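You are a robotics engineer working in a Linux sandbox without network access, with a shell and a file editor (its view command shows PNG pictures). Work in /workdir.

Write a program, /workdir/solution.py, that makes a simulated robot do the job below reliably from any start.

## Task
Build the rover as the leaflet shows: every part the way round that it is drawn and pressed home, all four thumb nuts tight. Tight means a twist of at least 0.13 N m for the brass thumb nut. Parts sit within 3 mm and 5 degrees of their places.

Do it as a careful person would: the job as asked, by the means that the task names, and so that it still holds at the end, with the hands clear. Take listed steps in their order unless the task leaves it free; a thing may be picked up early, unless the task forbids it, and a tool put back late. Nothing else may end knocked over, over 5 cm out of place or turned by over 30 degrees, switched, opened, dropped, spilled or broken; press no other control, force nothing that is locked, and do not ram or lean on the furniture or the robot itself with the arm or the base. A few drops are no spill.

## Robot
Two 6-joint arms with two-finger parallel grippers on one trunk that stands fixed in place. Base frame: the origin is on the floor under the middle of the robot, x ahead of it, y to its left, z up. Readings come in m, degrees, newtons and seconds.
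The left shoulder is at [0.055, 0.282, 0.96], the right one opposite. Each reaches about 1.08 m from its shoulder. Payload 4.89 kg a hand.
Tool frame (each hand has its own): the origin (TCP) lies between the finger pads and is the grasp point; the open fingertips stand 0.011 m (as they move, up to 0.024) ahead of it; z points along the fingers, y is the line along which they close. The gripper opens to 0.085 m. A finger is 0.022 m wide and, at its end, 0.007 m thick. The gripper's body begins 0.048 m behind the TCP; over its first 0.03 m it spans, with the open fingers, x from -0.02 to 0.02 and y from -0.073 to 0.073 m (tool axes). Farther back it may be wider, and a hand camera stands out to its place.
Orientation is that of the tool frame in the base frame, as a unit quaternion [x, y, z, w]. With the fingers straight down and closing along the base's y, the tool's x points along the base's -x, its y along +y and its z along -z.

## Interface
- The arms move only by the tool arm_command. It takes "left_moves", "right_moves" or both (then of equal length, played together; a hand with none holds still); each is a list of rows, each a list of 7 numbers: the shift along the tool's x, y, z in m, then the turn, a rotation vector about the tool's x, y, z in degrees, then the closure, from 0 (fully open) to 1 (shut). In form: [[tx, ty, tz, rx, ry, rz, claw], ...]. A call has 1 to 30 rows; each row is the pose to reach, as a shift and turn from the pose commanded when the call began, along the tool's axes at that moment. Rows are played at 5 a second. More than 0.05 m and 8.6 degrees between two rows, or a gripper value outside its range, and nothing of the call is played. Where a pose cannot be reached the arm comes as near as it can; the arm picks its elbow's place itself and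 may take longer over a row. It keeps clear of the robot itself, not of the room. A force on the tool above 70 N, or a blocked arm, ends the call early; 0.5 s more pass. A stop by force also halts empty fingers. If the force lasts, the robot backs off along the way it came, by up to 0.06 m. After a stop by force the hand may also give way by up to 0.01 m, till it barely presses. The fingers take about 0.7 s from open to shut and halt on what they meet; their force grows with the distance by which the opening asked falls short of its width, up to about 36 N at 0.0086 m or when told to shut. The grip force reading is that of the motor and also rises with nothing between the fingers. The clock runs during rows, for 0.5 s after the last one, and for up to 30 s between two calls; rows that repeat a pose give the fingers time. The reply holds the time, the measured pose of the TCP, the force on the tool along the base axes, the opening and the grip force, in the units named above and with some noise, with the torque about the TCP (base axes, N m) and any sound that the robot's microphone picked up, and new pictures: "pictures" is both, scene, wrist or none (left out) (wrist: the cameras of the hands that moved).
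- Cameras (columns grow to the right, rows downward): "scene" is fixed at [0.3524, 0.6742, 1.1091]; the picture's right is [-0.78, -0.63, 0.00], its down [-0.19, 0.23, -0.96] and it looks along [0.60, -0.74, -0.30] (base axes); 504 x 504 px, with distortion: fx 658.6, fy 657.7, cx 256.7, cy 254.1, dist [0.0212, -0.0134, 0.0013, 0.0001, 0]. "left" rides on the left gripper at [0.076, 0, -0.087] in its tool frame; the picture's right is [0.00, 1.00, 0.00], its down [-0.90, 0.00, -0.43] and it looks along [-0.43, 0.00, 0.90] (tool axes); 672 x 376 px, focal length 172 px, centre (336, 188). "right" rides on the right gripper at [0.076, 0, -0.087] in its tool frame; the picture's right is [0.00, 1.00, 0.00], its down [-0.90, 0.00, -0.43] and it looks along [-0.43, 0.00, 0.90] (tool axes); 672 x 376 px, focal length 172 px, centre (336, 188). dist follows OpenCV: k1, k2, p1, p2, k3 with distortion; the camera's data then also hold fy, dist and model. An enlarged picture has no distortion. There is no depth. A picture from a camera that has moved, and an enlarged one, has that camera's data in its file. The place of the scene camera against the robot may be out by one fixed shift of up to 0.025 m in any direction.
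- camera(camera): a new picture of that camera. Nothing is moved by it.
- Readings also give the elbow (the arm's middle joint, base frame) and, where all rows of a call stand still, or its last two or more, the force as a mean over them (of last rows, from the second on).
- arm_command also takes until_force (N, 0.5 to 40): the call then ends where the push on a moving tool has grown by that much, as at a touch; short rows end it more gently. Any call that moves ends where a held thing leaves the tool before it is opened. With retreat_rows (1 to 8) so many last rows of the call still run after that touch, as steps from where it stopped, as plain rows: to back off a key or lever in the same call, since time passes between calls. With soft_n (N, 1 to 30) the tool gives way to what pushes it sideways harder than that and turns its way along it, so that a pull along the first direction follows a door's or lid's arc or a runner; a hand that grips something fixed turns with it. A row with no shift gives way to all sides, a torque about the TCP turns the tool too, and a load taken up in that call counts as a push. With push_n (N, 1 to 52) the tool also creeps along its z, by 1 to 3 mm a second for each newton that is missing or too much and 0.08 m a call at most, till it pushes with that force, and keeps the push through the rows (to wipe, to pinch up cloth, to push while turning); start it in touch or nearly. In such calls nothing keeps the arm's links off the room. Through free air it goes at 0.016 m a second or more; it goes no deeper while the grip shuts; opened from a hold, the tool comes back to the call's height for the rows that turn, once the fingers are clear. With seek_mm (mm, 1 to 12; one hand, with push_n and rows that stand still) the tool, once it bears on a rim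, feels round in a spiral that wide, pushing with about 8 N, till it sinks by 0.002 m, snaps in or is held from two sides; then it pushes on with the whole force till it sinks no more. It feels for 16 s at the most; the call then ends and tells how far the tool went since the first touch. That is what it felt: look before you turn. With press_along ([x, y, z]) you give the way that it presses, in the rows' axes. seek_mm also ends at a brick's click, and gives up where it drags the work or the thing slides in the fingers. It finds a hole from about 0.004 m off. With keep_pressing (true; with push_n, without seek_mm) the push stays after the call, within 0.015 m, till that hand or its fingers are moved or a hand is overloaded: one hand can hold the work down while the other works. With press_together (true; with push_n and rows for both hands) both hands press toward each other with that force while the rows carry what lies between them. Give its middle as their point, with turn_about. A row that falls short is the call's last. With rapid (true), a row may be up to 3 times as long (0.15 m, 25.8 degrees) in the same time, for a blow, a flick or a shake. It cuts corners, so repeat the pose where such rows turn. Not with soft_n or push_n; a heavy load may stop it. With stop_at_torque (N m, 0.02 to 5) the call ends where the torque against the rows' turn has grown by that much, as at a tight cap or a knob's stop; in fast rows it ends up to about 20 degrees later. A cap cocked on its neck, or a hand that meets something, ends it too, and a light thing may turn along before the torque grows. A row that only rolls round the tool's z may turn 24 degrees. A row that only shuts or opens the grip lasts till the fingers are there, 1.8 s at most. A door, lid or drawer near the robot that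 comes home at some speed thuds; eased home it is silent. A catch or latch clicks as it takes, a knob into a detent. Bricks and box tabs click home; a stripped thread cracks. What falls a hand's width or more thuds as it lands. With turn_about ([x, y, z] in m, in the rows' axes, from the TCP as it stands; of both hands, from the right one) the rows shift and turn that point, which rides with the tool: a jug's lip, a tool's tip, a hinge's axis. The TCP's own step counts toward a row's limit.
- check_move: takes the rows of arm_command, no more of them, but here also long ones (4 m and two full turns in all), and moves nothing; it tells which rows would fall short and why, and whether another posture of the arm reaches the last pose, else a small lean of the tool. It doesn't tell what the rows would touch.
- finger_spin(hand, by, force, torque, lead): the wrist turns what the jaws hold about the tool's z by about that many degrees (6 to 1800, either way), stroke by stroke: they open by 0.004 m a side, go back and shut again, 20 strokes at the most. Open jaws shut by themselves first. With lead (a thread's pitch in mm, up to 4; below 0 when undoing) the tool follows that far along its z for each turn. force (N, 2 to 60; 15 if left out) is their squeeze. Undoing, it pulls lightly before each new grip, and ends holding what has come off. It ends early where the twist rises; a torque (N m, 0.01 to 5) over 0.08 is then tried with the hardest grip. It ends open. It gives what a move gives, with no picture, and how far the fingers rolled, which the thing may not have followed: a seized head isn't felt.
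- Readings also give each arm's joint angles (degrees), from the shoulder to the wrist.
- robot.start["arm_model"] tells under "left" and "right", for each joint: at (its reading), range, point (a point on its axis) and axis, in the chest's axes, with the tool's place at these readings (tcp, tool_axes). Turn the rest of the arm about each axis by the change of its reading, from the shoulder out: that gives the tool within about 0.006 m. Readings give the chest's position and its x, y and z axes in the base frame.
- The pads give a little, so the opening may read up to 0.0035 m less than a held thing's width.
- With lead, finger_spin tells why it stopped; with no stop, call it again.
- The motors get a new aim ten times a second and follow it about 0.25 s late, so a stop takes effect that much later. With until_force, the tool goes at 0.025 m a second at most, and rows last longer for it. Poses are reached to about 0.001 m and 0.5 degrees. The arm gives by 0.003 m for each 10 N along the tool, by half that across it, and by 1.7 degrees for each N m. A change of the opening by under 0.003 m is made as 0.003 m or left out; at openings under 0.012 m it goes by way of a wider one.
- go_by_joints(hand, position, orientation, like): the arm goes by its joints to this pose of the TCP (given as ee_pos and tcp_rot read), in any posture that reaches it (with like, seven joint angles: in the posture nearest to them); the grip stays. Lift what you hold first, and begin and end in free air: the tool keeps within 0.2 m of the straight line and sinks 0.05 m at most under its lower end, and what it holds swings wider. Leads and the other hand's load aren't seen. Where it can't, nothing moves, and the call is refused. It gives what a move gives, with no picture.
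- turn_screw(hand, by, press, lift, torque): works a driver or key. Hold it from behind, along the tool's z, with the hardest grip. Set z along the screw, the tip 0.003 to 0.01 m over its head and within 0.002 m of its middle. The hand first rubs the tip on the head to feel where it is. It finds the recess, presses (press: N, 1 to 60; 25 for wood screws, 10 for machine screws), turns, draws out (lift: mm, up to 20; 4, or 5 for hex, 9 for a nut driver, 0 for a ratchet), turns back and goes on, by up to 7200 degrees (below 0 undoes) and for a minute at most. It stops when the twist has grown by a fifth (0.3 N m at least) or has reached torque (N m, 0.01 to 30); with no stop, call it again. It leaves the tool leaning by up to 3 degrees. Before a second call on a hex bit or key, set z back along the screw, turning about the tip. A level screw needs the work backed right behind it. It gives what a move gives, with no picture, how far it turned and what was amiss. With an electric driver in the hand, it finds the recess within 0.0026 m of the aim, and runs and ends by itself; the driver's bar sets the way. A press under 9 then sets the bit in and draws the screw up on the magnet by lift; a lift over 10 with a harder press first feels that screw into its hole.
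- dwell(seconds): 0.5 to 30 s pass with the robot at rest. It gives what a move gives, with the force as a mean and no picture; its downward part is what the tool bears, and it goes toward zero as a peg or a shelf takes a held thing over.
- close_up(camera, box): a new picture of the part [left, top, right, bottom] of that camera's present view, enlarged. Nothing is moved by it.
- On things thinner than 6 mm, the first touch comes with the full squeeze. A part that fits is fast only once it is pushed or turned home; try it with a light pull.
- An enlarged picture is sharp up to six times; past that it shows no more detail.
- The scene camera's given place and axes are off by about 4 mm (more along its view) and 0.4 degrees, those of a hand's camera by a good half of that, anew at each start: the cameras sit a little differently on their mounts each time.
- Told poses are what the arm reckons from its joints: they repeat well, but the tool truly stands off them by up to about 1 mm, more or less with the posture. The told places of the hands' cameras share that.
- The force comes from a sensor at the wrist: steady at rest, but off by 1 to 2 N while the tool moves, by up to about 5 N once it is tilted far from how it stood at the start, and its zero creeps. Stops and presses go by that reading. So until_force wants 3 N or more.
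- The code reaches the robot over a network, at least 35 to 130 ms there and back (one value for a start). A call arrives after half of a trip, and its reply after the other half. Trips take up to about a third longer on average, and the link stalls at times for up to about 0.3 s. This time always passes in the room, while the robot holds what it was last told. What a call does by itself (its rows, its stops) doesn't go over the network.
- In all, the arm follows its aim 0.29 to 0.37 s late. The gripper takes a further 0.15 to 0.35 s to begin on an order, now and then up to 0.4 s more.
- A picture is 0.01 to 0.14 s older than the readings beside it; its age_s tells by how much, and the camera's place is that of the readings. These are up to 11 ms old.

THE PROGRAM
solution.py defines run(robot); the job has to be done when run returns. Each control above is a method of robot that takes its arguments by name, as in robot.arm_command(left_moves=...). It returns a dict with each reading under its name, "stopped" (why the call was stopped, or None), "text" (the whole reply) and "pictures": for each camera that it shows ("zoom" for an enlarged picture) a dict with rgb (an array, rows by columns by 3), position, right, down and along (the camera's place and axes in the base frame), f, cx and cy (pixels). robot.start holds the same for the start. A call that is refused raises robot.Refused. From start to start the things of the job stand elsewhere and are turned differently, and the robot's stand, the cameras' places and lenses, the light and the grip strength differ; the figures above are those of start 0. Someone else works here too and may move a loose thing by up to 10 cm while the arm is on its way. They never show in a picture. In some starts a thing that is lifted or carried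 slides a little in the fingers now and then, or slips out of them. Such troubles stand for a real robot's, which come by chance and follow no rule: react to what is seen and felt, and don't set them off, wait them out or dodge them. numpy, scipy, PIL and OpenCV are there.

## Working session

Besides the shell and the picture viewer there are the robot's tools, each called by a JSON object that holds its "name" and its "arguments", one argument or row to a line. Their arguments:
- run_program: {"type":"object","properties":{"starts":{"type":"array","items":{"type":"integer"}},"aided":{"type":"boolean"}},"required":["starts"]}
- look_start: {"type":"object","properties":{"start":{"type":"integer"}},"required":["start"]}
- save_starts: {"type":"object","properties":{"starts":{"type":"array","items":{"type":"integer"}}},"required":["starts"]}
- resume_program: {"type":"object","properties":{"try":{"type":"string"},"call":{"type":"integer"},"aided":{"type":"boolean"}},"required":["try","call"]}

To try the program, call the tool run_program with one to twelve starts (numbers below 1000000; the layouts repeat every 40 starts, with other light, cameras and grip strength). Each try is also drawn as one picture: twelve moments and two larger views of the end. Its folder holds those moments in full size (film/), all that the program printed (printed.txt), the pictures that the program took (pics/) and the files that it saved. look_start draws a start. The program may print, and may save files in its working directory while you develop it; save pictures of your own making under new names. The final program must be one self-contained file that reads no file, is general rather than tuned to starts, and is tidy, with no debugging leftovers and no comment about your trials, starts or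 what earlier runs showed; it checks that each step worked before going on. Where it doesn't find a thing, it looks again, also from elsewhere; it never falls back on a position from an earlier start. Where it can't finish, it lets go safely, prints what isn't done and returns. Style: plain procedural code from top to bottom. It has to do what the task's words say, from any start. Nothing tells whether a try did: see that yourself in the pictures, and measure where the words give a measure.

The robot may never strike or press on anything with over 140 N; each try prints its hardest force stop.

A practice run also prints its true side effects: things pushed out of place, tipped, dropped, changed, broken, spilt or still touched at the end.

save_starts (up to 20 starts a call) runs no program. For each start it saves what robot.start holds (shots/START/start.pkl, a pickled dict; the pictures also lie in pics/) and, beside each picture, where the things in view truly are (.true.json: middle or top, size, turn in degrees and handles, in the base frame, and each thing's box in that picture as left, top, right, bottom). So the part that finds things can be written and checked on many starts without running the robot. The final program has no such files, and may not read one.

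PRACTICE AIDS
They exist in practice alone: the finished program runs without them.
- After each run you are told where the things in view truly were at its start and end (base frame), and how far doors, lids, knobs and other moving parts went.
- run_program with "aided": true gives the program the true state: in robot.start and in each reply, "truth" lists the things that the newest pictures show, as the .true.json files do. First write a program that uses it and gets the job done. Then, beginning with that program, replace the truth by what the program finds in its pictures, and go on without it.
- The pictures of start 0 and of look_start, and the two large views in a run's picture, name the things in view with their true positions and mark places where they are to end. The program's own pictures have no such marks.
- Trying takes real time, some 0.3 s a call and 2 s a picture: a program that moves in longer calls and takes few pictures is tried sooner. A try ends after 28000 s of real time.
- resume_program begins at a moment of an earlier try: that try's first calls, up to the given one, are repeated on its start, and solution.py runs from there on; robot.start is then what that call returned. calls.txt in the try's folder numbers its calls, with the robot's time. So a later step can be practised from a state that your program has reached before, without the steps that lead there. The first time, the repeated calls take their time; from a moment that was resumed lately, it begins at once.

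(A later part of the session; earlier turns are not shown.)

```bash
cd /workdir; cat src/i_handling.py
```

```text
# ---------------------------------------------------------------- picking up and putting down

HOVER = 0.035
PITCH, TIGHT, STROKE = 0.8, 0.19, 165  # the nuts' lead (mm) and torque (N m), and the wrist's roll either way (degrees)


def way_out(pose):
    """The most upward direction in which the fingers slide off what they hold."""
    return unit(Z - pose[:3, 1] * pose[2, 1])


def raised(pose, height=HOVER):
    return shift(*height * way_out(pose)) @ pose


def loose_width(pose, width, things):
    """How wide the fingers can stand round a width at a pose, among things."""
    ground = ground_of(things)
    return min(85, width + 2 * next((gap for gap in (7, 4.5) if crowding(ground, pose[None], width, gap)[0] < 4), 2.5))


def pick(thing, move, lift=HOVER):
    """Takes a thing as planned, after a last look from just above it."""
    hand, kind, grasp, width = move["hand"], thing["kind"], move["grasp"], move["width"]
    loose = loose_width(move["from"] @ grasp, width, THINGS)
    CLAW[hand] = closure(loose)
    travel(**{hand: raised(move["from"] @ grasp)})
    pictures = behind([snap(hand, centre(thing), size_of(kind) + 0.01)], neighbours(thing))
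    pose = fit(SHAPES[kind], move["from"], pictures, (2.5, 1.5, 1), (1.5, 1.5, 0.4, 0.1, 0.1, 1))
    score = agreement(SHAPES[kind], pose, pictures)
    note("pick", kind, hand, "width", width, loose, "last look", ps(shift(*(pose - move["from"])[:3, 3])), "%.2f" % score)  #D
    keep("pick", kind, pictures, pose)  #D
    if score < 0.7 * SURE[kind]:
        raise Trouble(f"the {kind} is not where it was")
    goal = pose @ grasp
    feel_along(hand, [raised(goal, 0.022), goal], 6)
    if norm((tool(hand) - goal)[:3, 3]) < 2.5 * MM:
        grip(hand, 0)
    off = inv(tool(hand)) @ goal
    note("gripped", ps(off), opening(hand))  #D
    if not (CLAW[hand] == 1 and -move["slack"] < opening(hand) - width < 2.5):
        grip(hand, max(loose, min(opening(hand) + 4, 85)))
        glide(hand, raised(tool(hand)))
        raise Trouble(f"the fingers missed the {kind}")
    THINGS[:] = THINGS if kind == "chassis" else besides(thing)
    in_hand = shift(off[0, 3], 0, off[2, 3]) @ turn(Y, rotvec(off)[1]) @ inv(grasp)
    HELD[hand] = {"kind": kind, "pose": in_hand, "expected": in_hand, "width": opening(hand)}
    NOW["picked from"] = pose
    glide(hand, shift(0, 0, lift) @ tool(hand), 0.012)


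def held_pose(hand):
    return tool(hand) @ HELD[hand]["pose"]


def check_hold(hand, others=()):
    """Looks how the part sits in the fingers, and whether it has slid in them."""
    load, grasp = HELD[hand], tool(hand)
    kind = load["kind"]
    solids = [{**solid, "colour": solid["colour"].replace("white", "steel")} for solid in SHAPES[kind]]  # the hand shades it
    pictures = behind([snap(hand, apply(held_pose(hand), middle_of(kind)), 0.8 * size_of(kind) + 0.008)], others)
    pose = fit(solids, grasp @ load["expected"], pictures, (3, 2, 1.2, 0.7), (0.5, 1.5, 0.2, 0.4, 0.8, 0.4), grasp)
    score = agreement(solids, pose, pictures)
    starts = [shift(0, 0, drop) @ grasp @ turn(Y, tip) @ load["expected"] for drop in (0, -0.004, -0.008) for tip in (0, -12, 12)]
    slid = [fit(solids, start, pictures, (5, 3, 1.5, 1), (4, 1.5, 4, 0.4, 12, 0.4), grasp) for start in starts]
    slid_score, slid_pose = max(((agreement(solids, other, pictures), other) for other in slid), key=lambda entry: entry[0])
    note("hold", kind, ps(hand_change(grasp, pose, load)), "%.2f" % score, "slid", ps(hand_change(grasp, slid_pose, load)), "%.2f" % slid_score)  #D
    keep("hold", kind, pictures, pose, prior=grasp @ load["expected"], slid=slid_pose, tool=grasp)  #D
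    has_slid = slid_score > 1.1 * score + 0.02
    if has_slid:
        pose, score, load["expected"] = slid_pose, slid_score, inv(grasp) @ slid_pose
    if score < 0.7 * SURE[kind]:
        raise Trouble(f"the {kind} has turned in the fingers")
    load["pose"] = inv(grasp) @ pose
    return has_slid


def release(hand):
    """Opens the fingers and lifts them off; returns the thing as it was left."""
    thing = {"kind": HELD[hand]["kind"], "pose": held_pose(hand), "score": 1.0}
    HELD[hand] = None
    others = besides(rover()) if thing["kind"] == "chassis" else THINGS
    grip(hand, loose_width(tool(hand), round(opening(hand)), others + [thing]))
    glide(hand, raised(tool(hand), 0.045), 0.012)
    return thing


def lower(hand, goal):
    """Lowers the held part onto a place and leaves it there."""
    target = goal @ inv(HELD[hand]["pose"])
    feel_along(hand, [raised(target, height) for height in (0.018, 0.003, 0.0015, 0, -0.0015)], 8)
    note("put down", ps(shift(*(held_pose(hand) - goal)[:3, 3])))  #D
    thing = release(hand)
    if thing["kind"] == "chassis":
        rover().update(thing)
    else:
        THINGS.append(thing)


def put_down(hand, goal):
    travel(**{hand: raised(goal @ inv(HELD[hand]["pose"]), 0.025)})
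    check_hold(hand)
    lower(hand, goal)


def wedged(thing):
    """Whether a part stands astride a tray's rim and is sunk onto it."""
    upright = thing["kind"] == "spacer" and abs(thing["pose"][2, 2]) > 0.93
    return upright and abs(beyond_rim(THINGS, centre(thing))) < 4.5 * MM and centre(thing)[2] < TABLE + 0.0235


def tug(thing, move):
    """Pulls at a wedged part, by so little that the tray is not carried off with it."""
    pick(thing, move, 0.018)
    glide(move["hand"], shift(0, 0, -0.014) @ tool(move["hand"]), 0.012)
    THINGS.append(release(move["hand"]))


def set_aside(hand):
    """Lays the held part down, the way up that it is, wherever there is room."""
    load, ground = HELD[hand], ground_of(THINGS)
    goals = np.array(way_stations(load["kind"], THINGS, ground, [held_pose(hand)], held_pose(hand)[:3, 3]) + [NOW["picked from"]])
    tools = goals @ inv(load["pose"])
    costs = strain(ground, hand, tools) + np.minimum(crowding(ground, tools, round(load["width"])), 10)
    costs += 3 * exposure(ground, goals[:, :3, 3])
    costs[-1] += 15
    best = np.argmin(np.minimum(costs, 100) + norm(goals[:, :3, 3] - NOW["picked from"][:3, 3]) * 3)
    travel(**{hand: raised(tools[best], 0.04)})
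    lower(hand, goals[best])


# ---------------------------------------------------------------- fitting parts into the rover

# Where the shut fingers press a part home (mm, in the rover's frame).
PUSH_POINTS = {
    "battery": (0, -26, 34),
    "bumper": (0, 76, 36),
    "red motor": (36, -18, 39.5),
    "blue motor": (-36, -18, 39.5),
    "board": (0, -8, 61.5),
    "sensor": (0, 67.5, 76.4),
    "lamp": (0, -72, 75.6),
}
# Where the other hand may hold the rover down while a part is made fast.
HOLD_POINTS = {
    "bumper": [(0, -68, 17), (0, -38, 34)],
    "nut": [(x, y, 48) for x in (-26, 26) for y in (-48, 17)],
    "sensor": [(0, -72, 55)],
}


def find_rover(hand, seat, others=()):
    """Puts the rover's pose right by a look at one of its seats from where the hand is."""
    others = [{"kind": HELD[hand]["kind"], "pose": held_pose(hand)}] if HELD[hand] else others
    last = placed(rover()["pose"], [*rover()["pose"][:2, 3], TABLE])
    pictures = behind([snap(hand, apply(last, seat[:3, 3]), 0.06)], others)
    found = []
    for x, y in ((0, 0), (3, 0), (-3, 0), (0, 4), (0, -4), (9, 0), (-9, 0), (0, 9), (0, -9), (15, 0), (-15, 0)):
        if len(found) < 3 or max(score for score, _ in found) < 0.45:
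            pose = fit(SHAPES["chassis"], last @ shift(x * MM, y * MM), pictures, (6, 3, 1.5, 1), (5, 5, 0.4, 0.15, 0.15, 3))
            found.append((agreement(SHAPES["chassis"], pose, pictures), pose))
    score, pose = max(found, key=lambda entry: entry[0])
    note("rover", ps(pose), "%.2f" % score)  #D
    keep("rover", "chassis", pictures, pose, prior=rover()["pose"], others=list(others))  #D
    if score < (0.14 if norm((pose - last)[:3, 3]) < 2.5 * MM else 0.2):
        raise Trouble("the rover is not where it was")
    rover()["pose"] = placed(turn(Z, heading(pose[:3, 0])), pose[:3, 3])


def short_of(hand, goal, seat):
    """Where the held part is from its goal, along the seat's axes in mm."""
    return (rover()["pose"] @ seat)[:3, :3].T @ (held_pose(hand) - rover()["pose"] @ goal)[:3, 3] / MM


def press(hand, way, force, count=6, aside=np.zeros(3), **options):
    """Pushes against a direction with a force for so many rows, drifting aside meanwhile."""
    spin = tool(hand)[:3, :3]
    steps = [shift(*share * aside @ spin) for share in np.linspace(0, 1, count)]
    return act(hand, steps, push_n=force, press_along=(-way @ spin).tolist(), **options)


def line_up(hand, goal, seat, gap):
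    """The tool's pose that has the held part so far out of its seat."""
    return rover()["pose"] @ shift(*gap * seat[:3, 2]) @ goal @ inv(HELD[hand]["pose"])


def aim(hand, goal, seat):
    """Looks at the held part and at its seat, and sees that the hand can still bring them together."""
    slid = check_hold(hand, [rover()])
    find_rover(hand, seat)
    ground, last = ground_of(THINGS), line_up(hand, goal, seat, 0.003)[None]
    if slid and strain(ground, hand, last, 1.0)[0] + crowding(ground, last, round(HELD[hand]["width"]), 0)[0] == np.inf:
        raise Trouble(f"the {HELD[hand]['kind']} cannot be put in as it is held")


def bring_to(hand, goal, seat, gap):
    """Carries the held part to a gap before its seat, looking at the rover before it comes near."""
    top = apply(rover()["pose"], corners_of("chassis"))[:, 2].max()
    low = line_up(hand, goal, seat, gap)
    height = max(0.005, top + 0.008 - foot(HELD[hand]["kind"], low @ HELD[hand]["pose"]))
    travel(**{hand: shift(0, 0, height) @ low})
    aim(hand, goal, seat)
    low = line_up(hand, goal, seat, gap)
    over = placed(low, [*low[:2, 3], tool(hand)[2, 3]])
    play({hand: sweep(hand, tool(hand), over, 0.01, 3) + sweep(hand, over, low, 0.015)})
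    if height > 0.015 or angle(over[:3, 2], tool(hand)[:3, 2]) > 3:
        aim(hand, goal, seat)
    note("lined up", short_of(hand, goal, seat))  #D


def slide_in(hand, goal, seat, depth):
    """Feels the held part into its seat, as far as it goes lightly."""
    kind, gap = HELD[hand]["kind"], (depth + 5) * MM
    bring_to(hand, goal, seat, gap)
    for _ in range(2):
        way = (rover()["pose"] @ seat)[:3, 2]
        feel_along(hand, [line_up(hand, goal, seat, out) for out in np.linspace(gap - 0.002, max(-0.5 * MM, gap - 0.016), 5)], 12)
        if kind == "wheel":
            find_rover(hand, seat)
        note("went in", short_of(hand, goal, seat), NOW[hand + "_wrist_force"])  #D
        if short_of(hand, goal, seat)[2] > depth - 2.5 and kind != "wheel":
            press(hand, way, 10, seek_mm=3)
            note("sought", short_of(hand, goal, seat), NOW[hand + "_wrist_force"])  #D
        left = short_of(hand, goal, seat)[2]
        if left <= depth - (1.4 if kind == "wheel" else 2.5):
            if left > 5 and kind != "wheel":
                feel_along(hand, [shift(*-way * (left + 0.5) * MM) @ tool(hand)], 12)
            return way
        glide(hand, line_up(hand, goal, seat, gap))
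        aim(hand, goal, seat)
    raise Trouble(f"the {kind} did not go in")


def easiest(poses, width, hands=HANDS):
    """The hand and the pose, among these in the rover's frame, that are the least awkward."""
    tools, ground = rover()["pose"] @ np.array(poses), ground_of(THINGS)
    room = crowding(ground, shift(0, 0, 0.006) @ tools, width, 0)
    costs = [strain(ground, hand, tools) + np.minimum(room, 20) + norm((tool(hand) - tools[0])[:3, 3]) * 3 for hand in hands]
    rolls = [abs(posture(hand, tools)["roll"] - roll(hand)) / 200 for hand in hands]
    hand, index = np.unravel_index(np.argmin(np.add(costs, rolls)), np.shape(costs))
    note("easiest", hands[hand], room[index], costs[hand][index])  #D
    return hands[hand], poses[index]


def steadying(spots, point, hands):
    """The hand that can press on one of some spots while the other works from above at a point, and its pose."""
    ground, working = ground_of(THINGS), shift(*point) @ DOWN
    leans = [tool_down(yaw, lean, toward) for yaw in range(0, 360, 30) for lean in (20, 32, 44) for toward in range(0, 360, 30)]
    tools = np.array([placed(lean, spot) @ shift(0, 0, -fingertip(0) * MM) for spot in spots for lean in leans])
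    points = (apply(tools, np.vstack(gripper_points(0, 0))[::3]) - point) / MM
    room = (norm(points[..., :2]) - np.interp(points[..., 2], [2, 17, 62, 72], [28, 50, 68, 102])).min(1)
    costs = np.where(room > 15, 100 / np.maximum(room, 1), np.inf) + (angle(tools[:, :3, 2], -Z) / 40) ** 2
    costs[costs < np.inf] += crowding(ground, shift(0, 0, 0.012) @ tools[costs < np.inf], 0, 0)
    totals = []
    for hand in hands:
        joints, others = posture(hand, tools)["joints"], posture(OTHER[hand], working)["joints"]
        apart = SIDE[hand] * (joints[..., 1, None] - others[:, 1])
        both = strain(ground, hand, tools) + strain(ground, OTHER[hand], working[None])
        totals.append(costs + both + np.maximum(0.2 - apart.min((1, 2)), 0) / 0.02)
    hand, index = np.unravel_index(np.argmin(totals), np.shape(totals))
    note("steadying", hands[hand], "room %.0f" % room[index], "tilt %.0f" % angle(tools[index, :3, 2], -Z), np.min(totals, 1))  #D
    if totals[hand][index] == np.inf:
        raise Trouble("the work cannot be held down")
    return hands[hand], tools[index]


def hold_down(spots, point, force, hands=HANDS):
    """Sets one hand on the work to keep it from tipping or turning; returns the hand that is free to work at a point."""
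    helper, pose = steadying(spots, point, hands)
    CLAW[helper] = 1.0
    travel(**{helper: shift(0, 0, 0.02) @ pose})
    feel_along(helper, [shift(0, 0, -0.002) @ pose], 5)
    press(helper, Z, force, keep_pressing=True)
    note("holding", ps(placed(tool(helper) @ inv(pose), (tool(helper) - pose)[:3, 3])))  #D
    return OTHER[helper]


def hold_rover(kind, point, force):
    return hold_down(apply(rover()["pose"], np.array(HOLD_POINTS[kind]) * MM), apply(rover()["pose"], point), force)


def come_over(hand, pose, kind, seat):
    """Takes the working hand over a pose in the rover's frame and looks, while the other hand holds on if it has to."""
    travel(**{hand: shift(0, 0, 0.03) @ rover()["pose"] @ pose}, **{OTHER[hand]: None} if kind in HOLD_POINTS else {})
    find_rover(hand, seat, [{"kind": kind, "pose": rover()["pose"] @ seat}])


def let_up(hand):
    """Lifts off the hand that held the rover down while this one worked."""
    glide(OTHER[hand], shift(0, 0, 0.04) @ tool(OTHER[hand]), 0.012)
    travel(**{hand: None})


def caught():
    return SOUNDS[-1:] == ["snap"]


def push_home(kind, seat):
    """Presses a part home with the shut fingers, giving way sideways so that it does not jam in its socket."""
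    point = (np.array(PUSH_POINTS[kind]) + fingertip(0) * Z) * MM
    hands = [hold_rover(kind, point, 24)] if kind in HOLD_POINTS else HANDS
    hand, pose = easiest([placed(tool_down(yaw), point) for yaw in range(0, 360, 180 if kind == "sensor" else 30)], 0, hands)
    CLAW[hand] = 1.0
    come_over(hand, pose, kind, seat)
    unloaded = force_on(hand)
    feel_along(hand, [shift(0, 0, height) @ rover()["pose"] @ pose for height in (0.02, 0.001)], 8)
    press(hand, Z, 42, 10)
    for _ in range(3):
        note("pushed", ps(placed(tool(hand) @ inv(rover()["pose"] @ pose), (tool(hand) - rover()["pose"] @ pose)[:3, 3])), force_on(hand) - unloaded, force_on(OTHER[hand]))  #D
        if not caught() and kind != "battery":
            press(hand, Z, 44, 10, np.clip(force_on(hand) - unloaded, -10, 10) * [1, 1, 0] * 0.3 * MM)
    glide(hand, shift(0, 0, 0.06) @ tool(hand))
    if kind in HOLD_POINTS:
        let_up(hand)
    return hand


def pinch_home(seat):
    """Squeezes a wheel onto its motor, with one finger on the hub and one behind the motor."""
    side = np.sign(seat[0, 3])
    poses = np.array([shift(side * 0.056, -0.006, (24.5 + fingertip(45)) * MM) @ tool_down(yaw) for yaw in (-90, 90)])
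    hand, pose = easiest(poses, 56)
    CLAW[hand] = closure(57)
    travel(**{hand: shift(0, 0, 0.045) @ rover()["pose"] @ pose})
    find_rover(hand, seat)
    feel_along(hand, [shift(0, 0, height) @ rover()["pose"] @ pose for height in (0.036, 0)], 8)
    note("pinch at", ps(inv(rover()["pose"] @ pose) @ tool(hand)))  #D
    if norm((tool(hand) - rover()["pose"] @ pose)[:3, 3]) < 4 * MM:
        grip(hand, 0)
    note("pinched", opening(hand), NOW[hand + "_gripper_force"])  #D
    grip(hand, 57)
    glide(hand, shift(0, 0, 0.05) @ tool(hand), 0.012)
    return hand


def spin(hand, width, to, about=STILL, **options):
    """Sets the fingers to a width, then rolls the wrist to an angle about a nut's axis, following the thread."""
    CLAW[hand], axis = closure(width), about[:3, 2]
    angles = np.linspace(0, to - roll(hand), int(abs(to - roll(hand)) / 24) + 2)
    steps = [[*(axis * PITCH * MM * a / 360).tolist(), *(axis * a).tolist(), CLAW[hand]] for a in angles]
    return ask("arm_command", pictures="none", rapid=True, turn_about=about[:3, 3].tolist(), **{hand + "_moves": steps}, **options)


def wound_back(hand, pose):
    """The turn about the vertical after which a tool at a pose has a full stroke before it."""
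    return turn(Z, posture(hand, pose)["roll"] + STROKE)


def screw_on(hand, goal, seat):
    """Sets the held nut on its post and starts it on the thread."""
    goal = goal @ wound_back(hand, line_up(hand, goal, seat, 0))
    bring_to(hand, goal, seat, 0.01)
    stroke = np.array([line_up(hand, goal @ turn(Z, spun), seat, 0) for spun in range(0, 360, 30)])
    if posture(hand, stroke)["stretch"].max() > 0.813 or angle(stroke[0, :3, 2], -Z) > 20:
        raise Trouble("the nut sits askew in the fingers")
    feel_along(hand, [line_up(hand, goal, seat, out * MM) for out in (8, 6, 4, 2, 0.5)], 6)
    note("nut on", short_of(hand, goal, seat), NOW[hand + "_wrist_force"], ps(HELD[hand]["pose"]))  #D
    if not 2.6 < short_of(hand, goal, seat)[2] < 7.5:
        raise Trouble("the nut did not meet its thread")
    spin(hand, 0, STROKE, HELD[hand]["pose"] @ DOWN, stop_at_torque=0.15)
    note("nut started", short_of(hand, goal, seat), NOW[hand + "_wrist_force"])  #D


def comes_off(hand, seat, grasp):
    """Pulls lightly at a nut, and keeps it in the hand if it is not on its thread."""
    grip(hand, 30)
    glide(hand, placed(tool(hand), (rover()["pose"] @ grasp)[:3, 3]))
    nut, before = inv(tool(hand)) @ rover()["pose"] @ seat, tool(hand)
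    grip(hand, 0)
    if opening(hand) > 17 and not feel_along(hand, [shift(0, 0, 0.015) @ before], 6):
        HELD[hand] = {"kind": "nut", "pose": nut, "expected": nut, "width": opening(hand)}
    return bool(HELD[hand])


def tighten(seat):
    """Turns a nut till it stops two strokes in a row, while the other hand holds the rover down."""
    grasp = shift(0, 0, (fingertip(20) + 4.5) * MM) @ DOWN
    hand = hold_rover("nut", (seat @ grasp)[:3, 3], 14)
    grasp = seat @ wound_back(hand, rover()["pose"] @ seat @ grasp) @ grasp
    CLAW[hand] = closure(32)
    come_over(hand, grasp, "nut", seat)
    feel_along(hand, [shift(0, 0, height) @ rover()["pose"] @ grasp for height in (0.02, 0)], 6)
    note("at nut", ps(inv(rover()["pose"] @ grasp) @ tool(hand)))  #D
    stops = 0
    for _ in range(11):
        begun = roll(hand)
        stops = stops + 1 if spin(hand, 0, min(begun + 70 if stops else STROKE, STROKE), stop_at_torque=TIGHT) else 0
        note("stroke", ps(tool(hand)), round(begun), round(roll(hand)), NOW[hand + "_gripper_force"], NOW[OTHER[hand] + "_wrist_force"])  #D
        if stops == 2 or opening(hand) < 17:
            break
        spin(hand, 29, min(roll(hand), STROKE - 70) if stops else -STROKE)
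    if stops == 2 or not comes_off(hand, seat, grasp):
        grip(hand, 30)
    glide(hand, shift(0, 0, 0.045) @ tool(hand), 0.012)
    let_up(hand)
    if stops < 2:
        raise Trouble("the nut did not get tight")
    return hand


def check_seated(hand, kind, seat):
    """Looks whether a part sits in its seat."""
    find_rover(hand, seat, [{"kind": kind, "pose": rover()["pose"] @ seat}])
    home = rover()["pose"] @ seat
    pictures = behind([snap(hand, apply(home, middle_of(kind)), size_of(kind))], [rover()])
    pose = fit(SHAPES[kind], home, pictures, (3, 1.5, 1), (0.4, 0.4, 3, 2, 2, 0.5), home)
    score, off = agreement(SHAPES[kind], pose, pictures), inv(home) @ pose
    note("seated", ps(off), "%.2f" % score, SOUNDS)  #D
    keep("seated", kind, pictures, pose, prior=home)  #D
    if not caught() and (score < 0.7 * SURE[kind] or off[2, 3] > 2.5 * MM):
        raise Trouble(f"the {kind} is not home")


def secure(hand, kind, seat):
    """Makes a part that is in its seat fast: a nut is tightened, and a part with a catch pressed till that is heard."""
    if kind in HOLD_POINTS:
        find_rover(hand, seat, [{"kind": kind, "pose": rover()["pose"] @ seat}])
    if kind == "nut":
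        hand = tighten(seat)
    elif kind == "battery":
        hand = push_home(kind, seat)
    elif kind not in ("spacer", "deck"):
        for _ in range(3):
            if not caught():
                hand = pinch_home(seat) if kind == "wheel" else push_home(kind, seat)
        if not caught():
            print(f"The catch of the {kind} was not heard to take.")
    check_seated(hand, kind, seat)


def fit_part(hand, goal, seat, depth):
    """Puts the held part into its seat."""
    kind = HELD[hand]["kind"]
    SOUNDS.clear()
    if kind == "nut":
        screw_on(hand, goal, seat)
    else:
        way = slide_in(hand, goal, seat, depth)
        if kind in PUSH_POINTS and kind not in HOLD_POINTS:
            press(hand, way, 35, 8)
            note("pressed at", ps(inv(rover()["pose"]) @ tool(hand)))  #D
            press(hand, way, 2, 4)
        note("pressed", short_of(hand, goal, seat), NOW[hand + "_wrist_force"])  #D
    release(hand)
    secure(hand, kind, seat)
```

```bash
cd /workdir; cat src/j_job.py src/h_survey.py
```

```text
# ---------------------------------------------------------------- the job

TRIES = 10


def add_to_rover(kind, seat):
    BUILT.append((kind, seat))
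    SHAPES["chassis"] = chassis_shape() + [solid for kind, seat in BUILT for solid in moved(SHAPES[kind], seat)]
    corners_of.cache_clear()
    SOUNDS.clear()
    if kind == "deck":
        LOOKS["chassis"] = ("teal", (0, -8, 48), 55, [Z])


def get_bearings(failures):
    THINGS.clear()
    find_fixtures()
    for hand in HANDS:
        calibrate_camera(hand)
    take_stock()


def clear_away(thing, variety):
    """Takes a part off the building site."""
    examine(thing)
    places, costs = resting_places(thing, besides(thing), ground_of(besides(thing)))
    move = next_move(thing, places, THINGS, costs, variety) if places else None
    if not move:
        raise Trouble(f"the {thing['kind']} cannot be moved out of the way")
    note("clear away", thing["kind"], ps(move["to"]))  #D
    pick(thing, move)
    put_down(move["hand"], move["to"])


def place_chassis(failures):
    """Makes room to build and sets the chassis there."""
    chassis = rover()
    examine(chassis)
    sites, costs = building_sites(chassis, THINGS, 1.2 + failures**2)
    move = next_move(chassis, sites, THINGS, costs, failures)
    if not move:
        raise Trouble("there is no room to build")
    note("site", costs[:3], ps(move["to"]), move["cost"], move["width"])  #D
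    BENCH["site"] = move["to"]
    for thing in [thing for thing in THINGS if in_the_way(thing, move["to"])]:
        clear_away(thing, failures)
    if abs(move["to"] - chassis["pose"]).max() > 1e-6:
        pick(chassis, move)
        put_down(move["hand"], move["to"])


def lies_in(thing, seat, depth):
    """Whether a part is in a seat already, if not yet home."""
    offs = [inv(rover()["pose"] @ seat) @ twin for twin in twins(thing["kind"], thing["pose"])]
    return any(norm(off[:2, 3]) < 3 * MM and abs(off[2, 3]) < min(depth + 1, 7) * MM and norm(rotvec(off)) < 12 for off in offs)


def taken_seat(kind, seats, depth):
    """The seat, if any, in which an attempt has left a part."""
    point = centre(rover())
    pictures = views_of(nearer_hand(point), point, 0.1, 2, 0.24)
    rover()["pose"] = settle_on("chassis", rover()["pose"], pictures)["pose"]
    for seat in seats:
        guesses = [rover()["pose"] @ seat @ shift(0, 0, out * MM) for out in (0, 4)]
        best = max((settle_on(kind, guess, behind(pictures, [rover()])) for guess in guesses), key=lambda thing: thing["score"])
        note("in seat?", kind, ps(inv(guesses[0]) @ best["pose"]), "%.2f" % best["score"])  #D
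        keep("seat", kind, pictures, best["pose"])  #D
        if best["score"] > 1.2 * SURE[kind] and lies_in(best, seat, depth):
            THINGS[:] = [thing for thing in THINGS if thing["kind"] != kind or norm(centre(thing) - centre(best)) > 0.01]
            return seat
    return None


def add_part(failures, kind, seats, depth):
    """Builds one more part of a kind into the rover, putting it down to take it anew where that is needed."""
    seats = [seat for seat in seats if not any(np.array_equal(seat, taken) for _, taken in BUILT)]
    seat = taken_seat(kind, seats, depth) if failures else None
    if seat is not None:
        secure(nearer_hand(centre(rover())), kind, seat)
        return add_to_rover(kind, seat)
    search(kind)
    loose = [thing for thing in of_kind(kind) if not wedged(thing)] or of_kind(kind)
    thing = loose[failures % len(loose)]
    for _ in range(6):
        examine(thing)
        goals = [(seat, twin) for seat in seats[-2:] for twin in twins(kind, rover()["pose"] @ seat)]
        move = next_move(thing, [goal for _, goal in goals], THINGS, variety=failures)
        if not move:
            move = rough_move(thing, THINGS, failures)
            if move:
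                note("rough", move["hand"], move["width"], move["cost"], ps(move["grasp"]))  #D
                pick(thing, move)
            break
        note("plan", move["hand"], "%.1f" % move["cost"], move["goal"], "tilts", [round(angle((move[k] @ move["grasp"])[:3, 2], -Z)) for k in ("from", "to")], ps(move["grasp"]))  #D
        if wedged(thing):
            if failures < 3:
                tug(thing, move)
            raise Trouble(f"the {kind} is wedged on a tray's rim")
        pick(thing, move)
        if move["goal"] is not None:
            seat = goals[move["goal"]][0]
            mark("held", hand=move["hand"], goal=inv(rover()["pose"]) @ move["to"], seat=seat, depth=depth)  #D
            fit_part(move["hand"], inv(rover()["pose"]) @ move["to"], seat, depth)
            return add_to_rover(kind, seat)
        put_down(move["hand"], move["to"])
        thing = THINGS[-1]
    raise Trouble(f"the {kind} cannot be brought to its seat from where it lay")


def empty_hands():
    for hand in HANDS:
        if HELD[hand]:
            set_aside(hand)


def persist(step, *arguments):
    """Does a step; after a mishap, lays down what is held, looks over the bench and does the step again."""
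    for failures in range(TRIES):
        try:
            empty_hands()
            if failures and step is not get_bearings:
                take_stock((0, 0, 0, 0.08, -0.08)[failures % 5])
            return step(failures, *arguments)
        except Trouble as trouble:
            print("Mishap:", trouble)
            note("TROUBLE", trouble)  #D
            mark("trouble")  #D
    raise Trouble(f"it went wrong {TRIES} times")


def run(robot):
    NOW.update(robot.start, robot=robot, leaflet=ground_of([]))
    NOW["leaflet"] = ground_of(of_kind("leaflet"))  #D
    try:
        persist(get_bearings)
        persist(place_chassis)
        for kind, seats, depth in STEPS:
            while still_loose(kind):
                persist(add_part, kind, seats, depth)
        print("The rover is built.")
    except Trouble as trouble:
        print(f"Stopped, as {trouble}. Not built in:", ", ".join(kind for kind, _, _ in STEPS if still_loose(kind)))
    try:
        empty_hands()
        travel()
    except Trouble as trouble:
        print("The hands are not clear:", trouble)


# ---------------------------------------------------------------- keeping track of the things

BUILT = []  # kind and seat of each part that is in the rover


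def of_kind(kind):
    return [thing for thing in THINGS if thing["kind"] == kind]


def rover():
    return of_kind("chassis")[0]


def besides(thing):
    return [other for other in THINGS if other is not thing]


def built_in():
    return [{"kind": kind, "pose": rover()["pose"] @ seat} for kind, seat in BUILT]


def still_loose(kind):
    return COUNT[kind] - [built for built, _ in BUILT].count(kind)


def behind(pictures, things):
    """The pictures, with these things counted among what may hide others."""
    return [{**picture, "blockers": picture["blockers"] + [(SHAPES[t["kind"]], t["pose"]) for t in things]} for picture in pictures]


def neighbours(thing):
    """The things near enough to hide some of a thing."""
    near = [t for t in besides(thing) if norm(centre(t) - centre(thing)) < size_of(t["kind"]) + size_of(thing["kind"]) + 0.02]
    return [t for t in near if t["kind"] != "leaflet"]


def find_fixtures():
    """Finds the trays, the leaflet and the chassis from high up."""
    area = np.array([0.78, 0, 0.75]), np.array([0.3, 0.5])
    for x, y in ((0.7, 0.2), (0.62, 0.16), (0.74, 0.25)):
        travel(**{hand: placed(tool_down(0, 15), [x, y * SIDE[hand], 1.12]) for hand in HANDS})
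        pictures = [picture_of(hand, [112, 0, 560, 251]) for hand in HANDS]
        for hand, picture in zip(HANDS, pictures):
            gains = balance(picture)
            GAINS[hand] += gains
            picture["rgb"] = balanced(picture["rgb"], gains)
        found = discover("tan tray", pictures, area, [])
        if found:
            found.append(find_leaflet(found[0]["pose"], pictures))
            NOW["leaflet"] = ground_of(found[1:])
            for kind in ("white tray", "chassis"):
                found += discover(kind, pictures, area, found)
        if len(found) == 4:
            THINGS[:] = found
            BENCH.update({"middle": (found[0]["pose"] + found[2]["pose"])[:3, 3] / 2, "half width": 0.6})
            return
    raise Trouble("the trays and the chassis were not found")


def calibrate_camera(hand):
    """Finds how a camera sits on its mount, from views of the chassis all round."""
    pictures = views_of(hand, centre(rover()), 0.1, 3, 0.22)
    rover()["pose"] = settle_on("chassis", rover()["pose"], pictures[:1])["pose"]
    calibrate(hand, rover(), pictures)
    scores = [agreement(SHAPES["chassis"], rover()["pose"], [picture]) for picture in pictures]
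    note("calibrated", hand, ps(CORRECTION[hand]), ps(rover()["pose"]), np.round(scores, 2))  #D
    if min(scores) < max(SURE["chassis"], 0.5 * max(scores)):
        CORRECTION[hand] = np.eye(4)
        raise Trouble("the chassis was not where it had been")


def station(hand, point, yaw):
    """A pose that has the camera as near over a point as the arm can."""
    for back in np.arange(0, 0.3, 0.005):
        pose = tool_down(yaw, min(12, 240 * back))
        pose = placed(pose, point - back * X - apply(pose, MOUNT[:3, 3]))
        if aloft(hand, [pose])[0] and posture(hand, pose)["stretch"] < 0.8:
            break
    return pose


def missing(kind):
    return still_loose(kind) - len(of_kind(kind))


def is_new(thing):
    return missing(thing["kind"]) > 0 and not any(overlap(thing, other) for other in THINGS + built_in())


def admit(things):
    """Counts in the things that are well borne out; returns those that are worth a closer look."""
    for thing in things:
        if thing["score"] > 1.15 * SURE[thing["kind"]] and is_new(thing):
            THINGS.append(thing)
    return [thing for thing in things if thing["score"] > 0.65 * SURE[thing["kind"]] and is_new(thing)]


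def take_stock(offset=0.0):
    """Looks over the whole bench; keeps the things that are still in their places and finds the others anew."""
    CLAW.update(left=0.0, right=0.0)
    middle, pictures = BENCH["middle"], []
    for y in (-0.15, 0, 0.15):
        spots = {hand: np.array([middle[0] + offset, middle[1] + y + SIDE[hand] * (0.25 + abs(offset) / 2), 1.07]) for hand in HANDS}
        travel(**{hand: station(hand, spots[hand], -90 * SIDE[hand]) for hand in HANDS})
        pictures += [panorama(hand) for hand in HANDS]
    area = middle + 0.015 * Z, np.array([0.22, 0.48]) + abs(offset)
    earlier = [thing for thing in THINGS if thing["kind"] not in LEVEL]
    THINGS[:] = [thing for thing in THINGS if thing["kind"] in LEVEL]
    for tray in trays_among(THINGS):
        solids, views = SHAPES[tray["kind"]], showing(pictures, centre(tray))
        poses = [fit(solids, shift(*0.018 * way) @ tray["pose"], views, (8, 5, 3, 1.5), FLAT) for way in (0 * X, X, -X, Y, -Y)]
        tray["pose"] = max(poses, key=lambda pose: agreement(solids, pose, views))
    found = [settle_on("chassis", rover()["pose"], pictures), *discover("chassis", pictures, area, [])]
    rover()["pose"] = max(found, key=lambda thing: thing["score"])["pose"]
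    keep("stock", "chassis", pictures, rover()["pose"], earlier=earlier)  #D
    note("rover in stock", ps(rover()["pose"]), np.round([thing["score"] for thing in found], 2))  #D
    doubtful = admit([settle_on(thing["kind"], thing["pose"], pictures, THINGS) for thing in earlier])
    for kind in [*LOOKS, "spacer"]:
        if missing(kind):
            doubtful += admit(candidates(kind, pictures, area, THINGS + built_in(), missing(kind) + 1))[:4]
    note("stock", *["%s %.0f" % (t["kind"][:3], 100 * t["score"]) for t in THINGS], "| doubtful", *["%s %.0f" % (t["kind"][:3], 100 * t["score"]) for t in doubtful if is_new(t)])  #D
    for thing in sorted(doubtful, key=lambda thing: -thing["score"]):
        if is_new(thing):
            THINGS.append(thing)
            try:
                examine(thing)
            except Trouble:
                THINGS[:] = besides(thing)


def search(kind):
    """Looks closely for a part that may lie any way up: along the way that it was carried, and on the rover."""
    for point in [*NOW.get("lost between", [BENCH["middle"]]), centre(rover())]:
        if not of_kind(kind):
            pictures = behind(views_of(nearer_hand(point), point, 0.11, 3, 0.24), [rover()])
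            THINGS.extend(discover(kind, pictures, (point, 0.12), THINGS + built_in(), tumbled=True))
            keep("search", kind, pictures, THINGS[-1]["pose"])  #D
    if not of_kind(kind):
        raise Trouble(f"the {kind} was not found")


def nearer_hand(point):
    return "left" if point[1] > 0 else "right"


def levelled(thing, pictures):
    """The thing, set exactly level if it is nearly so and the pictures allow it."""
    solids, pose = SHAPES[thing["kind"]], thing["pose"]
    up = max((sign * axis for axis in pose[:3, :3].T for sign in (-1, 1)), key=lambda axis: axis[2])
    level = fit(solids, placed(swing(up, Z) @ pose, pose[:3, 3]), pictures, (1.5, 1), (5, 5, 5, 0.001, 0.001, 5))
    suits = angle(up, Z) < 9 and agreement(solids, level, pictures) > 0.96 * thing["score"]
    return level if suits else pose


def examine(thing):
    """Looks at a thing from two sides and puts its pose right."""
    kind, point, known = thing["kind"], centre(thing), besides(thing) + built_in()
    views = views_of(nearer_hand(point), point, size_of(kind) + 0.025, 2, max(0.2, 2.2 * size_of(kind)))
    pictures = behind(views, neighbours(thing))
    found = [settle_on(kind, thing["pose"], pictures, known)]
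    if kind in ("nut", "bumper") or found[0]["score"] < 2 * SURE[kind]:
        found += discover(kind, pictures, (point, 0.03), known)
    if kind not in LEVEL and max(candidate["score"] for candidate in found) < 1.7 * SURE[kind]:
        found += discover(kind, pictures, (point, 0.04), known, tumbled=True)
    best = max(found, key=lambda candidate: candidate["score"])
    if kind in ("nut", "deck", "board", "battery"):
        best = right_way_round(best, pictures, known)
    note("examine", kind, ps(thing["pose"]), "->", ps(levelled(best, pictures)), np.round([f["score"] for f in found], 2))  #D
    keep("examine", kind, pictures, best["pose"])  #D
    if best["score"] < SURE[kind] or any(overlap(best, part) for part in built_in()):
        THINGS[:] = THINGS if kind in LEVEL else besides(thing)
        raise Trouble(f"the {kind} is not where it was")
    thing.update(pose=levelled(best, pictures), score=best["score"])
    for other in neighbours(thing):
        if other is not rover():
            spread = (2, 2, 0.001, 0.001, 0.001, 0.5) if other["kind"] in LEVEL else (1.5, 1.5, 1.5, 1, 1, 1)
            other["pose"] = fit(SHAPES[other["kind"]], other["pose"], behind(views, [thing]), (3, 2, 1), spread)
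```

```bash
cd /workdir; cat src/a_geometry.py; cat dev/wrap.py; cat dev/build.py
```

```text
import functools
import itertools
import re

import cv2
import numpy as np
from scipy import ndimage
from scipy.spatial import ConvexHull
from scipy.spatial.transform import Rotation

# ---------------------------------------------------------------- frames

MM = 0.001
X, Y, Z = np.eye(3)
inv = np.linalg.inv


def dot(a, b):
    return (np.asarray(a, float) * b).sum(-1)


def norm(v):
    return np.sqrt(dot(v, v))


def unit(v):
    return np.asarray(v, float) / np.maximum(norm(v), 1e-12)[..., None]


def shift(x=0.0, y=0.0, z=0.0):
    pose = np.eye(4)
    pose[:3, 3] = x, y, z
    return pose


def turn(axis, degrees):
    pose = np.eye(4)
    pose[:3, :3] = cv2.Rodrigues(np.radians(degrees) * np.asarray(axis, float))[0]
    return pose


def placed(pose, point):
    """The same orientation, at another point."""
    pose = pose.copy()
    pose[:3, 3] = point
    return pose


def apply(pose, points):
    """Points carried by a pose, or by each of several poses."""
    spun = np.asarray(points, float) @ pose[..., :3, :3].swapaxes(-1, -2)
    return spun + (pose[..., None, :3, 3] if np.ndim(points) > 1 else pose[..., :3, 3])


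def rotvec(pose):
    return np.degrees(Rotation.from_matrix(pose[:3, :3]).as_rotvec())


def swing(a, b):
    """The smallest turn that takes direction a to direction b."""
    axis = np.cross(a, b)
    return turn(unit(axis) if norm(axis) > 1e-9 else X, angle(a, b))


def heading(v):
    return np.degrees(np.arctan2(v[1], v[0]))


def angle(a, b):
    return np.degrees(np.arctan2(norm(np.cross(a, b)), dot(a, b)))


DOWN = turn(Y, 180)


def tool_down(yaw, lean=0.0, toward=0.0):
    """Fingers down, rolled by yaw, then leant so that they point a little toward a heading."""
    axis = np.array([np.sin(np.radians(toward)), -np.cos(np.radians(toward)), 0.0])
    return turn(axis, lean) @ turn(Z, yaw) @ DOWN


# ---------------------------------------------------------------- arm kinematics

HANDS = ("left", "right")
SIDE = {"left": 1.0, "right": -1.0}
OTHER = {"left": "right", "right": "left"}


def posture(hand, poses):
    """The elbow-up arm for tool poses: stretch (m), wrist angles (degrees) and the middles of the wrist's joints."""
    side = SIDE[hand]
    base = np.array([0.06, 0.42 * side, 0.96])
    y, z = poses[..., :3, 1], poses[..., :3, 2]
    wrist = poses[..., :3, 3] - 0.242 * z
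    to_wrist = wrist - base
    swivel = np.arctan2(to_wrist[..., 1], to_wrist[..., 0]) + side * np.arcsin(np.minimum(1, 0.134 / norm(to_wrist[..., :2])))
    ahead = np.stack([np.cos(swivel), np.sin(swivel), 0 * swivel], -1)
    across = np.cross(Z, ahead)
    link = unit(np.cross(z, across))
    knuckle = wrist - 0.1 * link
    forearm = knuckle + side * 0.127 * across
    zero = np.cross(link, z)
    return {
        "stretch": np.hypot(dot(knuckle - base, ahead), knuckle[..., 2] - base[2]),
        "yaw": np.degrees(np.arcsin(np.clip(dot(z, across), -1, 1))),
        "roll": np.degrees(np.arctan2(dot(np.cross(zero, y), z), dot(zero, y))),
        "joints": np.stack([wrist, knuckle, forearm], -2),
    }


# ================= development only
import time, pickle, base64, traceback, warnings
warnings.filterwarnings('ignore',message='Gimbal')
np.set_printoptions(suppress=True,precision=2,linewidth=200)
DEV={'calls':CALLS0,'pics':[],'keep':[],'log':open('log.txt','w'),'t0':time.time()}
def ps(T): return '%s %s'%(np.round(T[:3,3]*1e3,1),np.round(Rotation.from_matrix(T[:3,:3]).as_euler('ZXY',degrees=True),1))
def hand_change(g,pose,load):
    a=inv(g)@pose; return placed(a@inv(load['expected']),(a-load['expected'])[:3,3])
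def note(*a):
    print('%4.0f c%d'%(NOW.get('t',0),DEV['calls']),*a,file=DEV['log'],flush=True)
def keep(tag,kind,pictures,pose,**kw):
    small=[{**{k:v for k,v in p.items() if k not in('rgb','blockers')},'jpg':cv2.imencode('.png',np.clip(p['rgb'],0,255).astype(np.uint8))[1],'open':round(opening(p['hand']))} for p in pictures]
    with open('keep.pkl','ab') as f: pickle.dump(dict(tag=tag,kind=kind,pictures=small,pose=pose,call=DEV['calls'],built=list(BUILT),things=[dict(t) for t in THINGS],held={h:dict(v) if v else None for h,v in HELD.items()},corr=dict(CORRECTION),**kw),f)
def mark(name,**kw):
    if RESYNC:
        for h in HANDS:
            if norm((tool(h)-PARKING[h])[:3,3])>0.03 and name!='trouble': ask('go_by_joints',hand=h,position=list(NOW[h+'_ee_pos']),orientation=list(NOW[h+'_tcp_rot']),like=list(NOW[h+'_joint angles']))
    state=dict(things=THINGS,built=BUILT,claw=CLAW,held=HELD,gains=GAINS,white=WHITE,corr=CORRECTION,extra=kw,bench=BENCH,lost=NOW.get('lost between'))
    pickle.dump(state,open('state_%d.pkl'%DEV['calls'],'wb')); note('=== MARK',name,'cpu %.0f real %.0f'%(time.process_time(),time.time()-DEV['t0']))
class Spy:
    def __init__(s,r): s.r=r; s.start=r.start; s.Refused=r.Refused
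    def __getattr__(s,n):
        def call(**k):
            try: o=getattr(s.r,n)(**k)
            except Exception as e: note('REFUSED',n,e); raise
            DEV['calls']+=1
            if n not in('close_up','check_move','camera'):
                hs=[h for h in HANDS if h+'_moves' in k or k.get('hand')==h]
                extra=[l for l in o['text'].split('\n') if l and not l.startswith(('t:','left_','right_','chest','left joints','right joints'))]
                if n=='go_by_joints': return o
                if extra or o['stopped'] or n!='arm_command' or len(k)>len(hs)+1+('rapid' in k)+('turn_about' in k):
                    print('%4.0f c%d   >'%(o['t'],DEV['calls']),n[:6].replace('arm_co',''),{a:(len(b) if 'moves' in a else np.round(b,2).tolist() if a=='press_along' else b) for a,b in k.items() if a not in('pictures','turn_about','press_along')},*['F%s T%s o%.1f'%(o[h+'_wrist_force'],o[h+'_torque'],o[h+'_opening']*1e3) for h in hs],re.sub(r'; the commanded pose[^|]*| \((left|right) hand\)|: the (force on the tool changed by as much as was|torque grew by the amount) asked','',' | '.join(extra)),file=DEV['log'],flush=True)
            return o
        return call
real_run=run
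real_persist=persist
def persist(step,*a):
    if step is get_bearings and THINGS or step is place_chassis and (BUILT or rover().get('placed')): return
    real_persist(step,*a)
    if step is place_chassis: rover()['placed']=True
    mark(a[0].split()[0] if a else step.__name__)
def run(robot):
    extra={}
    if STATE:
        s=pickle.loads(base64.b64decode(STATE)); THINGS[:]=s['things']; CLAW.update(s['claw']); HELD.update(s['held']); GAINS.update(s['gains']); WHITE.update(s.get('white',{})); CORRECTION.update(s['corr']); extra=s['extra']; BENCH.update(s['bench'])
        if s['lost'] is not None: NOW['lost between']=s['lost']
        for k,t in s['built']: add_to_rover(k,t)
    try:
        if 'experiment' in globals():
            NOW.update(robot.start,robot=Spy(robot),leaflet=ground_of(of_kind('leaflet'))); experiment(**extra)
        else: real_run(Spy(robot))
    except Exception:
        note(traceback.format_exc()); print(traceback.format_exc()[-300:])
    note('END cpu %.0f real %.0f'%(time.process_time(),time.time()-DEV['t0']))
"""build.py final | dev [state.pkl [experiment.py]]"""
import sys,glob,base64,re
src=''.join(open(f).read() for f in sorted(glob.glob('/workdir/src/*.py')))
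if sys.argv[1]=='final':
    src=''.join(l for l in src.splitlines(True) if not l.rstrip().endswith('#D'))
else:
    st=sys.argv[2] if len(sys.argv)>2 and sys.argv[2]!='-' else None
    src+='\nSTATE=%r\nCALLS0=%d\n'%(base64.b64encode(open(st,'rb').read()).decode() if st else '',int(re.search(r'state_(\d+)',st).group(1)) if st else 0)
    src+='RESYNC=%r\n'%(sys.argv[1]=='sync')+open('/workdir/dev/wrap.py').read()
    if len(sys.argv)>3: src+='\n'+open(sys.argv[3]).read()
compile(src,'solution.py','exec')
open('/workdir/solution.py','w').write(src)
```

```bash
cd /workdir; grep -n "bumper" runs/041_start51/log.txt | head; sed -n '/MARK battery/,/MARK bumper/p' runs/041_start51/log.txt | cut -c1-220
```

```text
49: 192 c136 examine bumper [ 819.5 -149.9  760.7] [-72.4  78.4 -20.6] -> [ 814.5 -134.4  751.7] [87.5 -0.   0. ] [0.46 0.5 ]
51: 196 c138 pick bumper right width 15 29 last look [-0.4 -2.5 -0.5] [-0.  0.  0.] 0.57
55: 206 c143 hold bumper [0.1 0.1 0.1] [-0.1  0.  -0.4] 0.48 slid [8.5 0.1 2.3] [-0.   0.   1.1] 0.75
57: 208 c146 hold bumper [ 0.1  0.  -0.1] [ 0.  -0.   0.1] 0.75 slid [ 1.1 -0.  -1.1] [0.  0.  0.3] 0.76
108: 310 c194 === MARK bumper cpu 59 real 627
 183 c131 === MARK battery cpu 53 real 376
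 192 c136 examine bumper [ 819.5 -149.9  760.7] [-72.4  78.4 -20.6] -> [ 814.5 -134.4  751.7] [87.5 -0.   0. ] [0.46 0.5 ]
 192 c136 plan right 2.8 0 tilts [0, 0] [-0.   0.  28.4] [ -0.   0. 180.]
 196 c138 pick bumper right width 15 29 last look [-0.4 -2.5 -0.5] [-0.  0.  0.] 0.57
 199 c139   >  {'right_moves': 8, 'until_force': 6} F[0.2, 0.0, 1.0] T[0.01, 0.04, 0.02] o29.2 
 200 c140 gripped [0.6 0.1 0.2] [0.1 0.2 0. ] 14.8
 202 c141 === MARK held cpu 54 real 410
 206 c143 hold bumper [0.1 0.1 0.1] [-0.1  0.  -0.4] 0.48 slid [8.5 0.1 2.3] [-0.   0.   1.1] 0.75
 206 c144 rover [736.6  31.  740.4] [-0.1 -0.1 -0.2] 0.54
 208 c146 hold bumper [ 0.1  0.  -0.1] [ 0.  -0.   0.1] 0.75 slid [ 1.1 -0.  -1.1] [0.  0.  0.3] 0.76
 208 c147 rover [736.5  31.1 740.4] [-0.1 -0.1 -0.1] 0.55
 208 c147 lined up [-0.05  0.1  11.49]
 211 c148   >  {'right_moves': 5, 'until_force': 12} F[-1.2, 1.6, 4.2] T[0.01, -0.03, -0.03] o14.8 
 211 c148 went in [-0.14  1.18  1.1 ] [-1.2, 1.6, 4.2]
 211 c148 pressed [-0.14  1.18  1.1 ] [-1.2, 1.6, 4.2]
 215 c151 rover [736.5  31.  740.3] [ 0.  -0.1 -0.1] 0.60
 215 c151 steadying right room 96 tilt 44 [25.08  3.24]
 220 c153   >  {'right_moves': 5, 'until_force': 5} F[1.2, -1.5, 3.0] T[-0.1, 0.11, 0.03] o0.0 stopped in row 5
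 222 c154   >  {'right_moves': 6, 'push_n': 24, 'keep_pressing': True} F[-4.2, -1.7, 24.1] T[0.1, 0.41, 0.08] o0.0 
 222 c154 holding [-0.  -0.4  5.3] [-0.1  0.8 -0.1]
 222 c154 easiest left 0.9166666666666666 2.5541342647526495
 224 c156 rover [736.1  30.6 739.3] [ 0.1  0.1 -0.1] 0.51
 227 c157   >  {'left_moves': 7, 'until_force': 8} F[1.8, 0.4, 2.4] T[-0.08, 0.07, 0.02] o0.0 stopped in row 7
 230 c158   >  {'left_moves': 10, 'push_n': 42} F[-10.4, 3.1, 43.2] T[0.16, 0.8, 0.02] o0.0 
 230 c158 pushed [ 0.7 -0.7  5.3] [-0.5  0.2  0.3] [-10.7   2.9  43.2] [-1.5 -0.9 23.8]
 232 c159   >  {'left_moves': 10, 'push_n': 44} F[1.3, 0.0, 42.6] T[0.15, 0.55, 0.02] o0.0 
 232 c159 pushed [ 0.5 -0.6  5.4] [-0.4 -0.  -0.6] [ 1.  -0.2 42.6] [-2.  -1.2 23.9]
 235 c160   >  {'left_moves': 10, 'push_n': 44} F[-1.5, 0.6, 43.3] T[0.13, 0.68, 0.03] o0.0 
 235 c160 pushed [ 0.7 -0.7  5.3] [-0.4 -0.1 -0.2] [-1.8  0.4 43.3] [-1.9 -0.8 23.8]
 238 c161   >  {'left_moves': 10, 'push_n': 44} F[1.2, 0.0, 44.4] T[0.16, 0.59, 0.01] o0.0 
 244 c164 steadying right room 96 tilt 44 [25.26  3.24]
 253 c167   >  {'right_moves': 5, 'until_force': 5} F[1.0, -1.1, 3.2] T[-0.17, 0.09, 0.01] o0.0 stopped in row 5
 254 c168   >  {'right_moves': 6, 'push_n': 24, 'keep_pressing': True} F[-4.1, -0.2, 22.9] T[-0.01, 0.39, 0.07] o0.0 
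 254 c168 holding [ 0.  -1.2  6.4] [0.2 0.4 0. ]
 254 c168 easiest left 0.9166666666666666 2.559881729099209
 257 c170 rover [735.8  31.2 739.2] [ 0.6  0.1 -0.1] 0.50
 260 c171   >  {'left_moves': 7, 'until_force': 8} F[0.9, 0.9, -0.1] T[-0.15, 0.1, 0.01] o0.0 stopped in row 7
 262 c172   >  {'left_moves': 10, 'push_n': 42} F[-6.7, 6.3, 41.7] T[0.01, 0.72, -0.02] o0.0 
 262 c172 pushed [1.6 0.4 5.4] [-0.1  0.2  0.2] [-6.7  5.9 42.4] [-0.6 -1.6 22.5]
 265 c173   >  {'left_moves': 10, 'push_n': 44} F[-1.8, 1.0, 43.0] T[-0.16, 0.63, -0.07] o0.0 
 265 c173 pushed [1.5 1.  5.5] [-0.2 -0.2 -0.2] [-1.8  0.6 43.7] [-0.6 -1.7 22.2]
 268 c174   >  {'left_moves': 10, 'push_n': 44} F[-0.7, 2.7, 44.5] T[-0.13, 0.59, -0.1] o0.0 
 268 c174 pushed [1.6 2.1 5.4] [-0.2 -0.1 -0.3] [-0.7  2.3 45.2] [-0.5 -1.4 22.8]
 271 c175   >  {'left_moves': 10, 'push_n': 44} F[0.0, 1.4, 42.6] T[-0.17, 0.58, -0.02] o0.0 
 277 c178 steadying right room 96 tilt 44 [25.1   3.24]
 285 c181   >  {'right_moves': 5, 'until_force': 5} F[1.0, -0.2, 2.7] T[-0.2, 0.1, 0.03] o0.0 stopped in row 5
 287 c182   >  {'right_moves': 6, 'push_n': 24, 'keep_pressing': True} F[-4.4, -0.2, 22.7] T[-0.08, 0.36, 0.04] o0.0 
 287 c182 holding [-0.3  0.1  6.1] [0.1 0.6 0. ]
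 287 c182 easiest left 0.9166666666666666 2.556065353551663
 290 c184 rover [736.1  31.2 739.4] [ 0.8  0.1 -0.1] 0.50
 292 c185   >  {'left_moves': 6, 'until_force': 8} F[1.8, 1.0, 1.8] T[-0.15, 0.08, 0.01] o0.0 stopped in row 6
 295 c186   >  {'left_moves': 10, 'push_n': 42} F[-8.4, 5.4, 43.0] T[0.01, 0.82, 0.0] o0.0 
 295 c186 pushed [ 1.  -0.5  5.2] [-0.2  0.2  0.4] [-8.7  4.6 43. ] [-2.1  0.  24.1]
 298 c187   >  {'left_moves': 10, 'push_n': 44} F[0.6, 0.8, 43.4] T[0.0, 0.61, 0.01] o0.0 
 298 c187 pushed [ 0.9 -0.2  5.3] [-0.1 -0.1 -0.4] [ 0.3  0.  43.4] [-2.9  0.2 24.9]
 300 c188   >  {'left_moves': 10, 'push_n': 44} F[0.6, 0.9, 44.5] T[0.01, 0.6, 0.01] o0.0 
 300 c188 pushed [ 1.  -0.2  5.2] [-0.1 -0.1 -0.4] [ 0.3  0.1 44.5] [-2.7  0.1 24.4]
 303 c189   >  {'left_moves': 10, 'push_n': 44} F[0.9, 1.0, 44.8] T[-0.01, 0.64, 0.0] o0.0 
 310 c193 rover [735.7  31.3 739.2] [ 0.9  0.1 -0.1] 0.51
 310 c194 seated [-0.3 -0.9  1.3] [1.2 0.3 3. ] 0.75 []
 310 c194 === MARK bumper cpu 59 real 627
```

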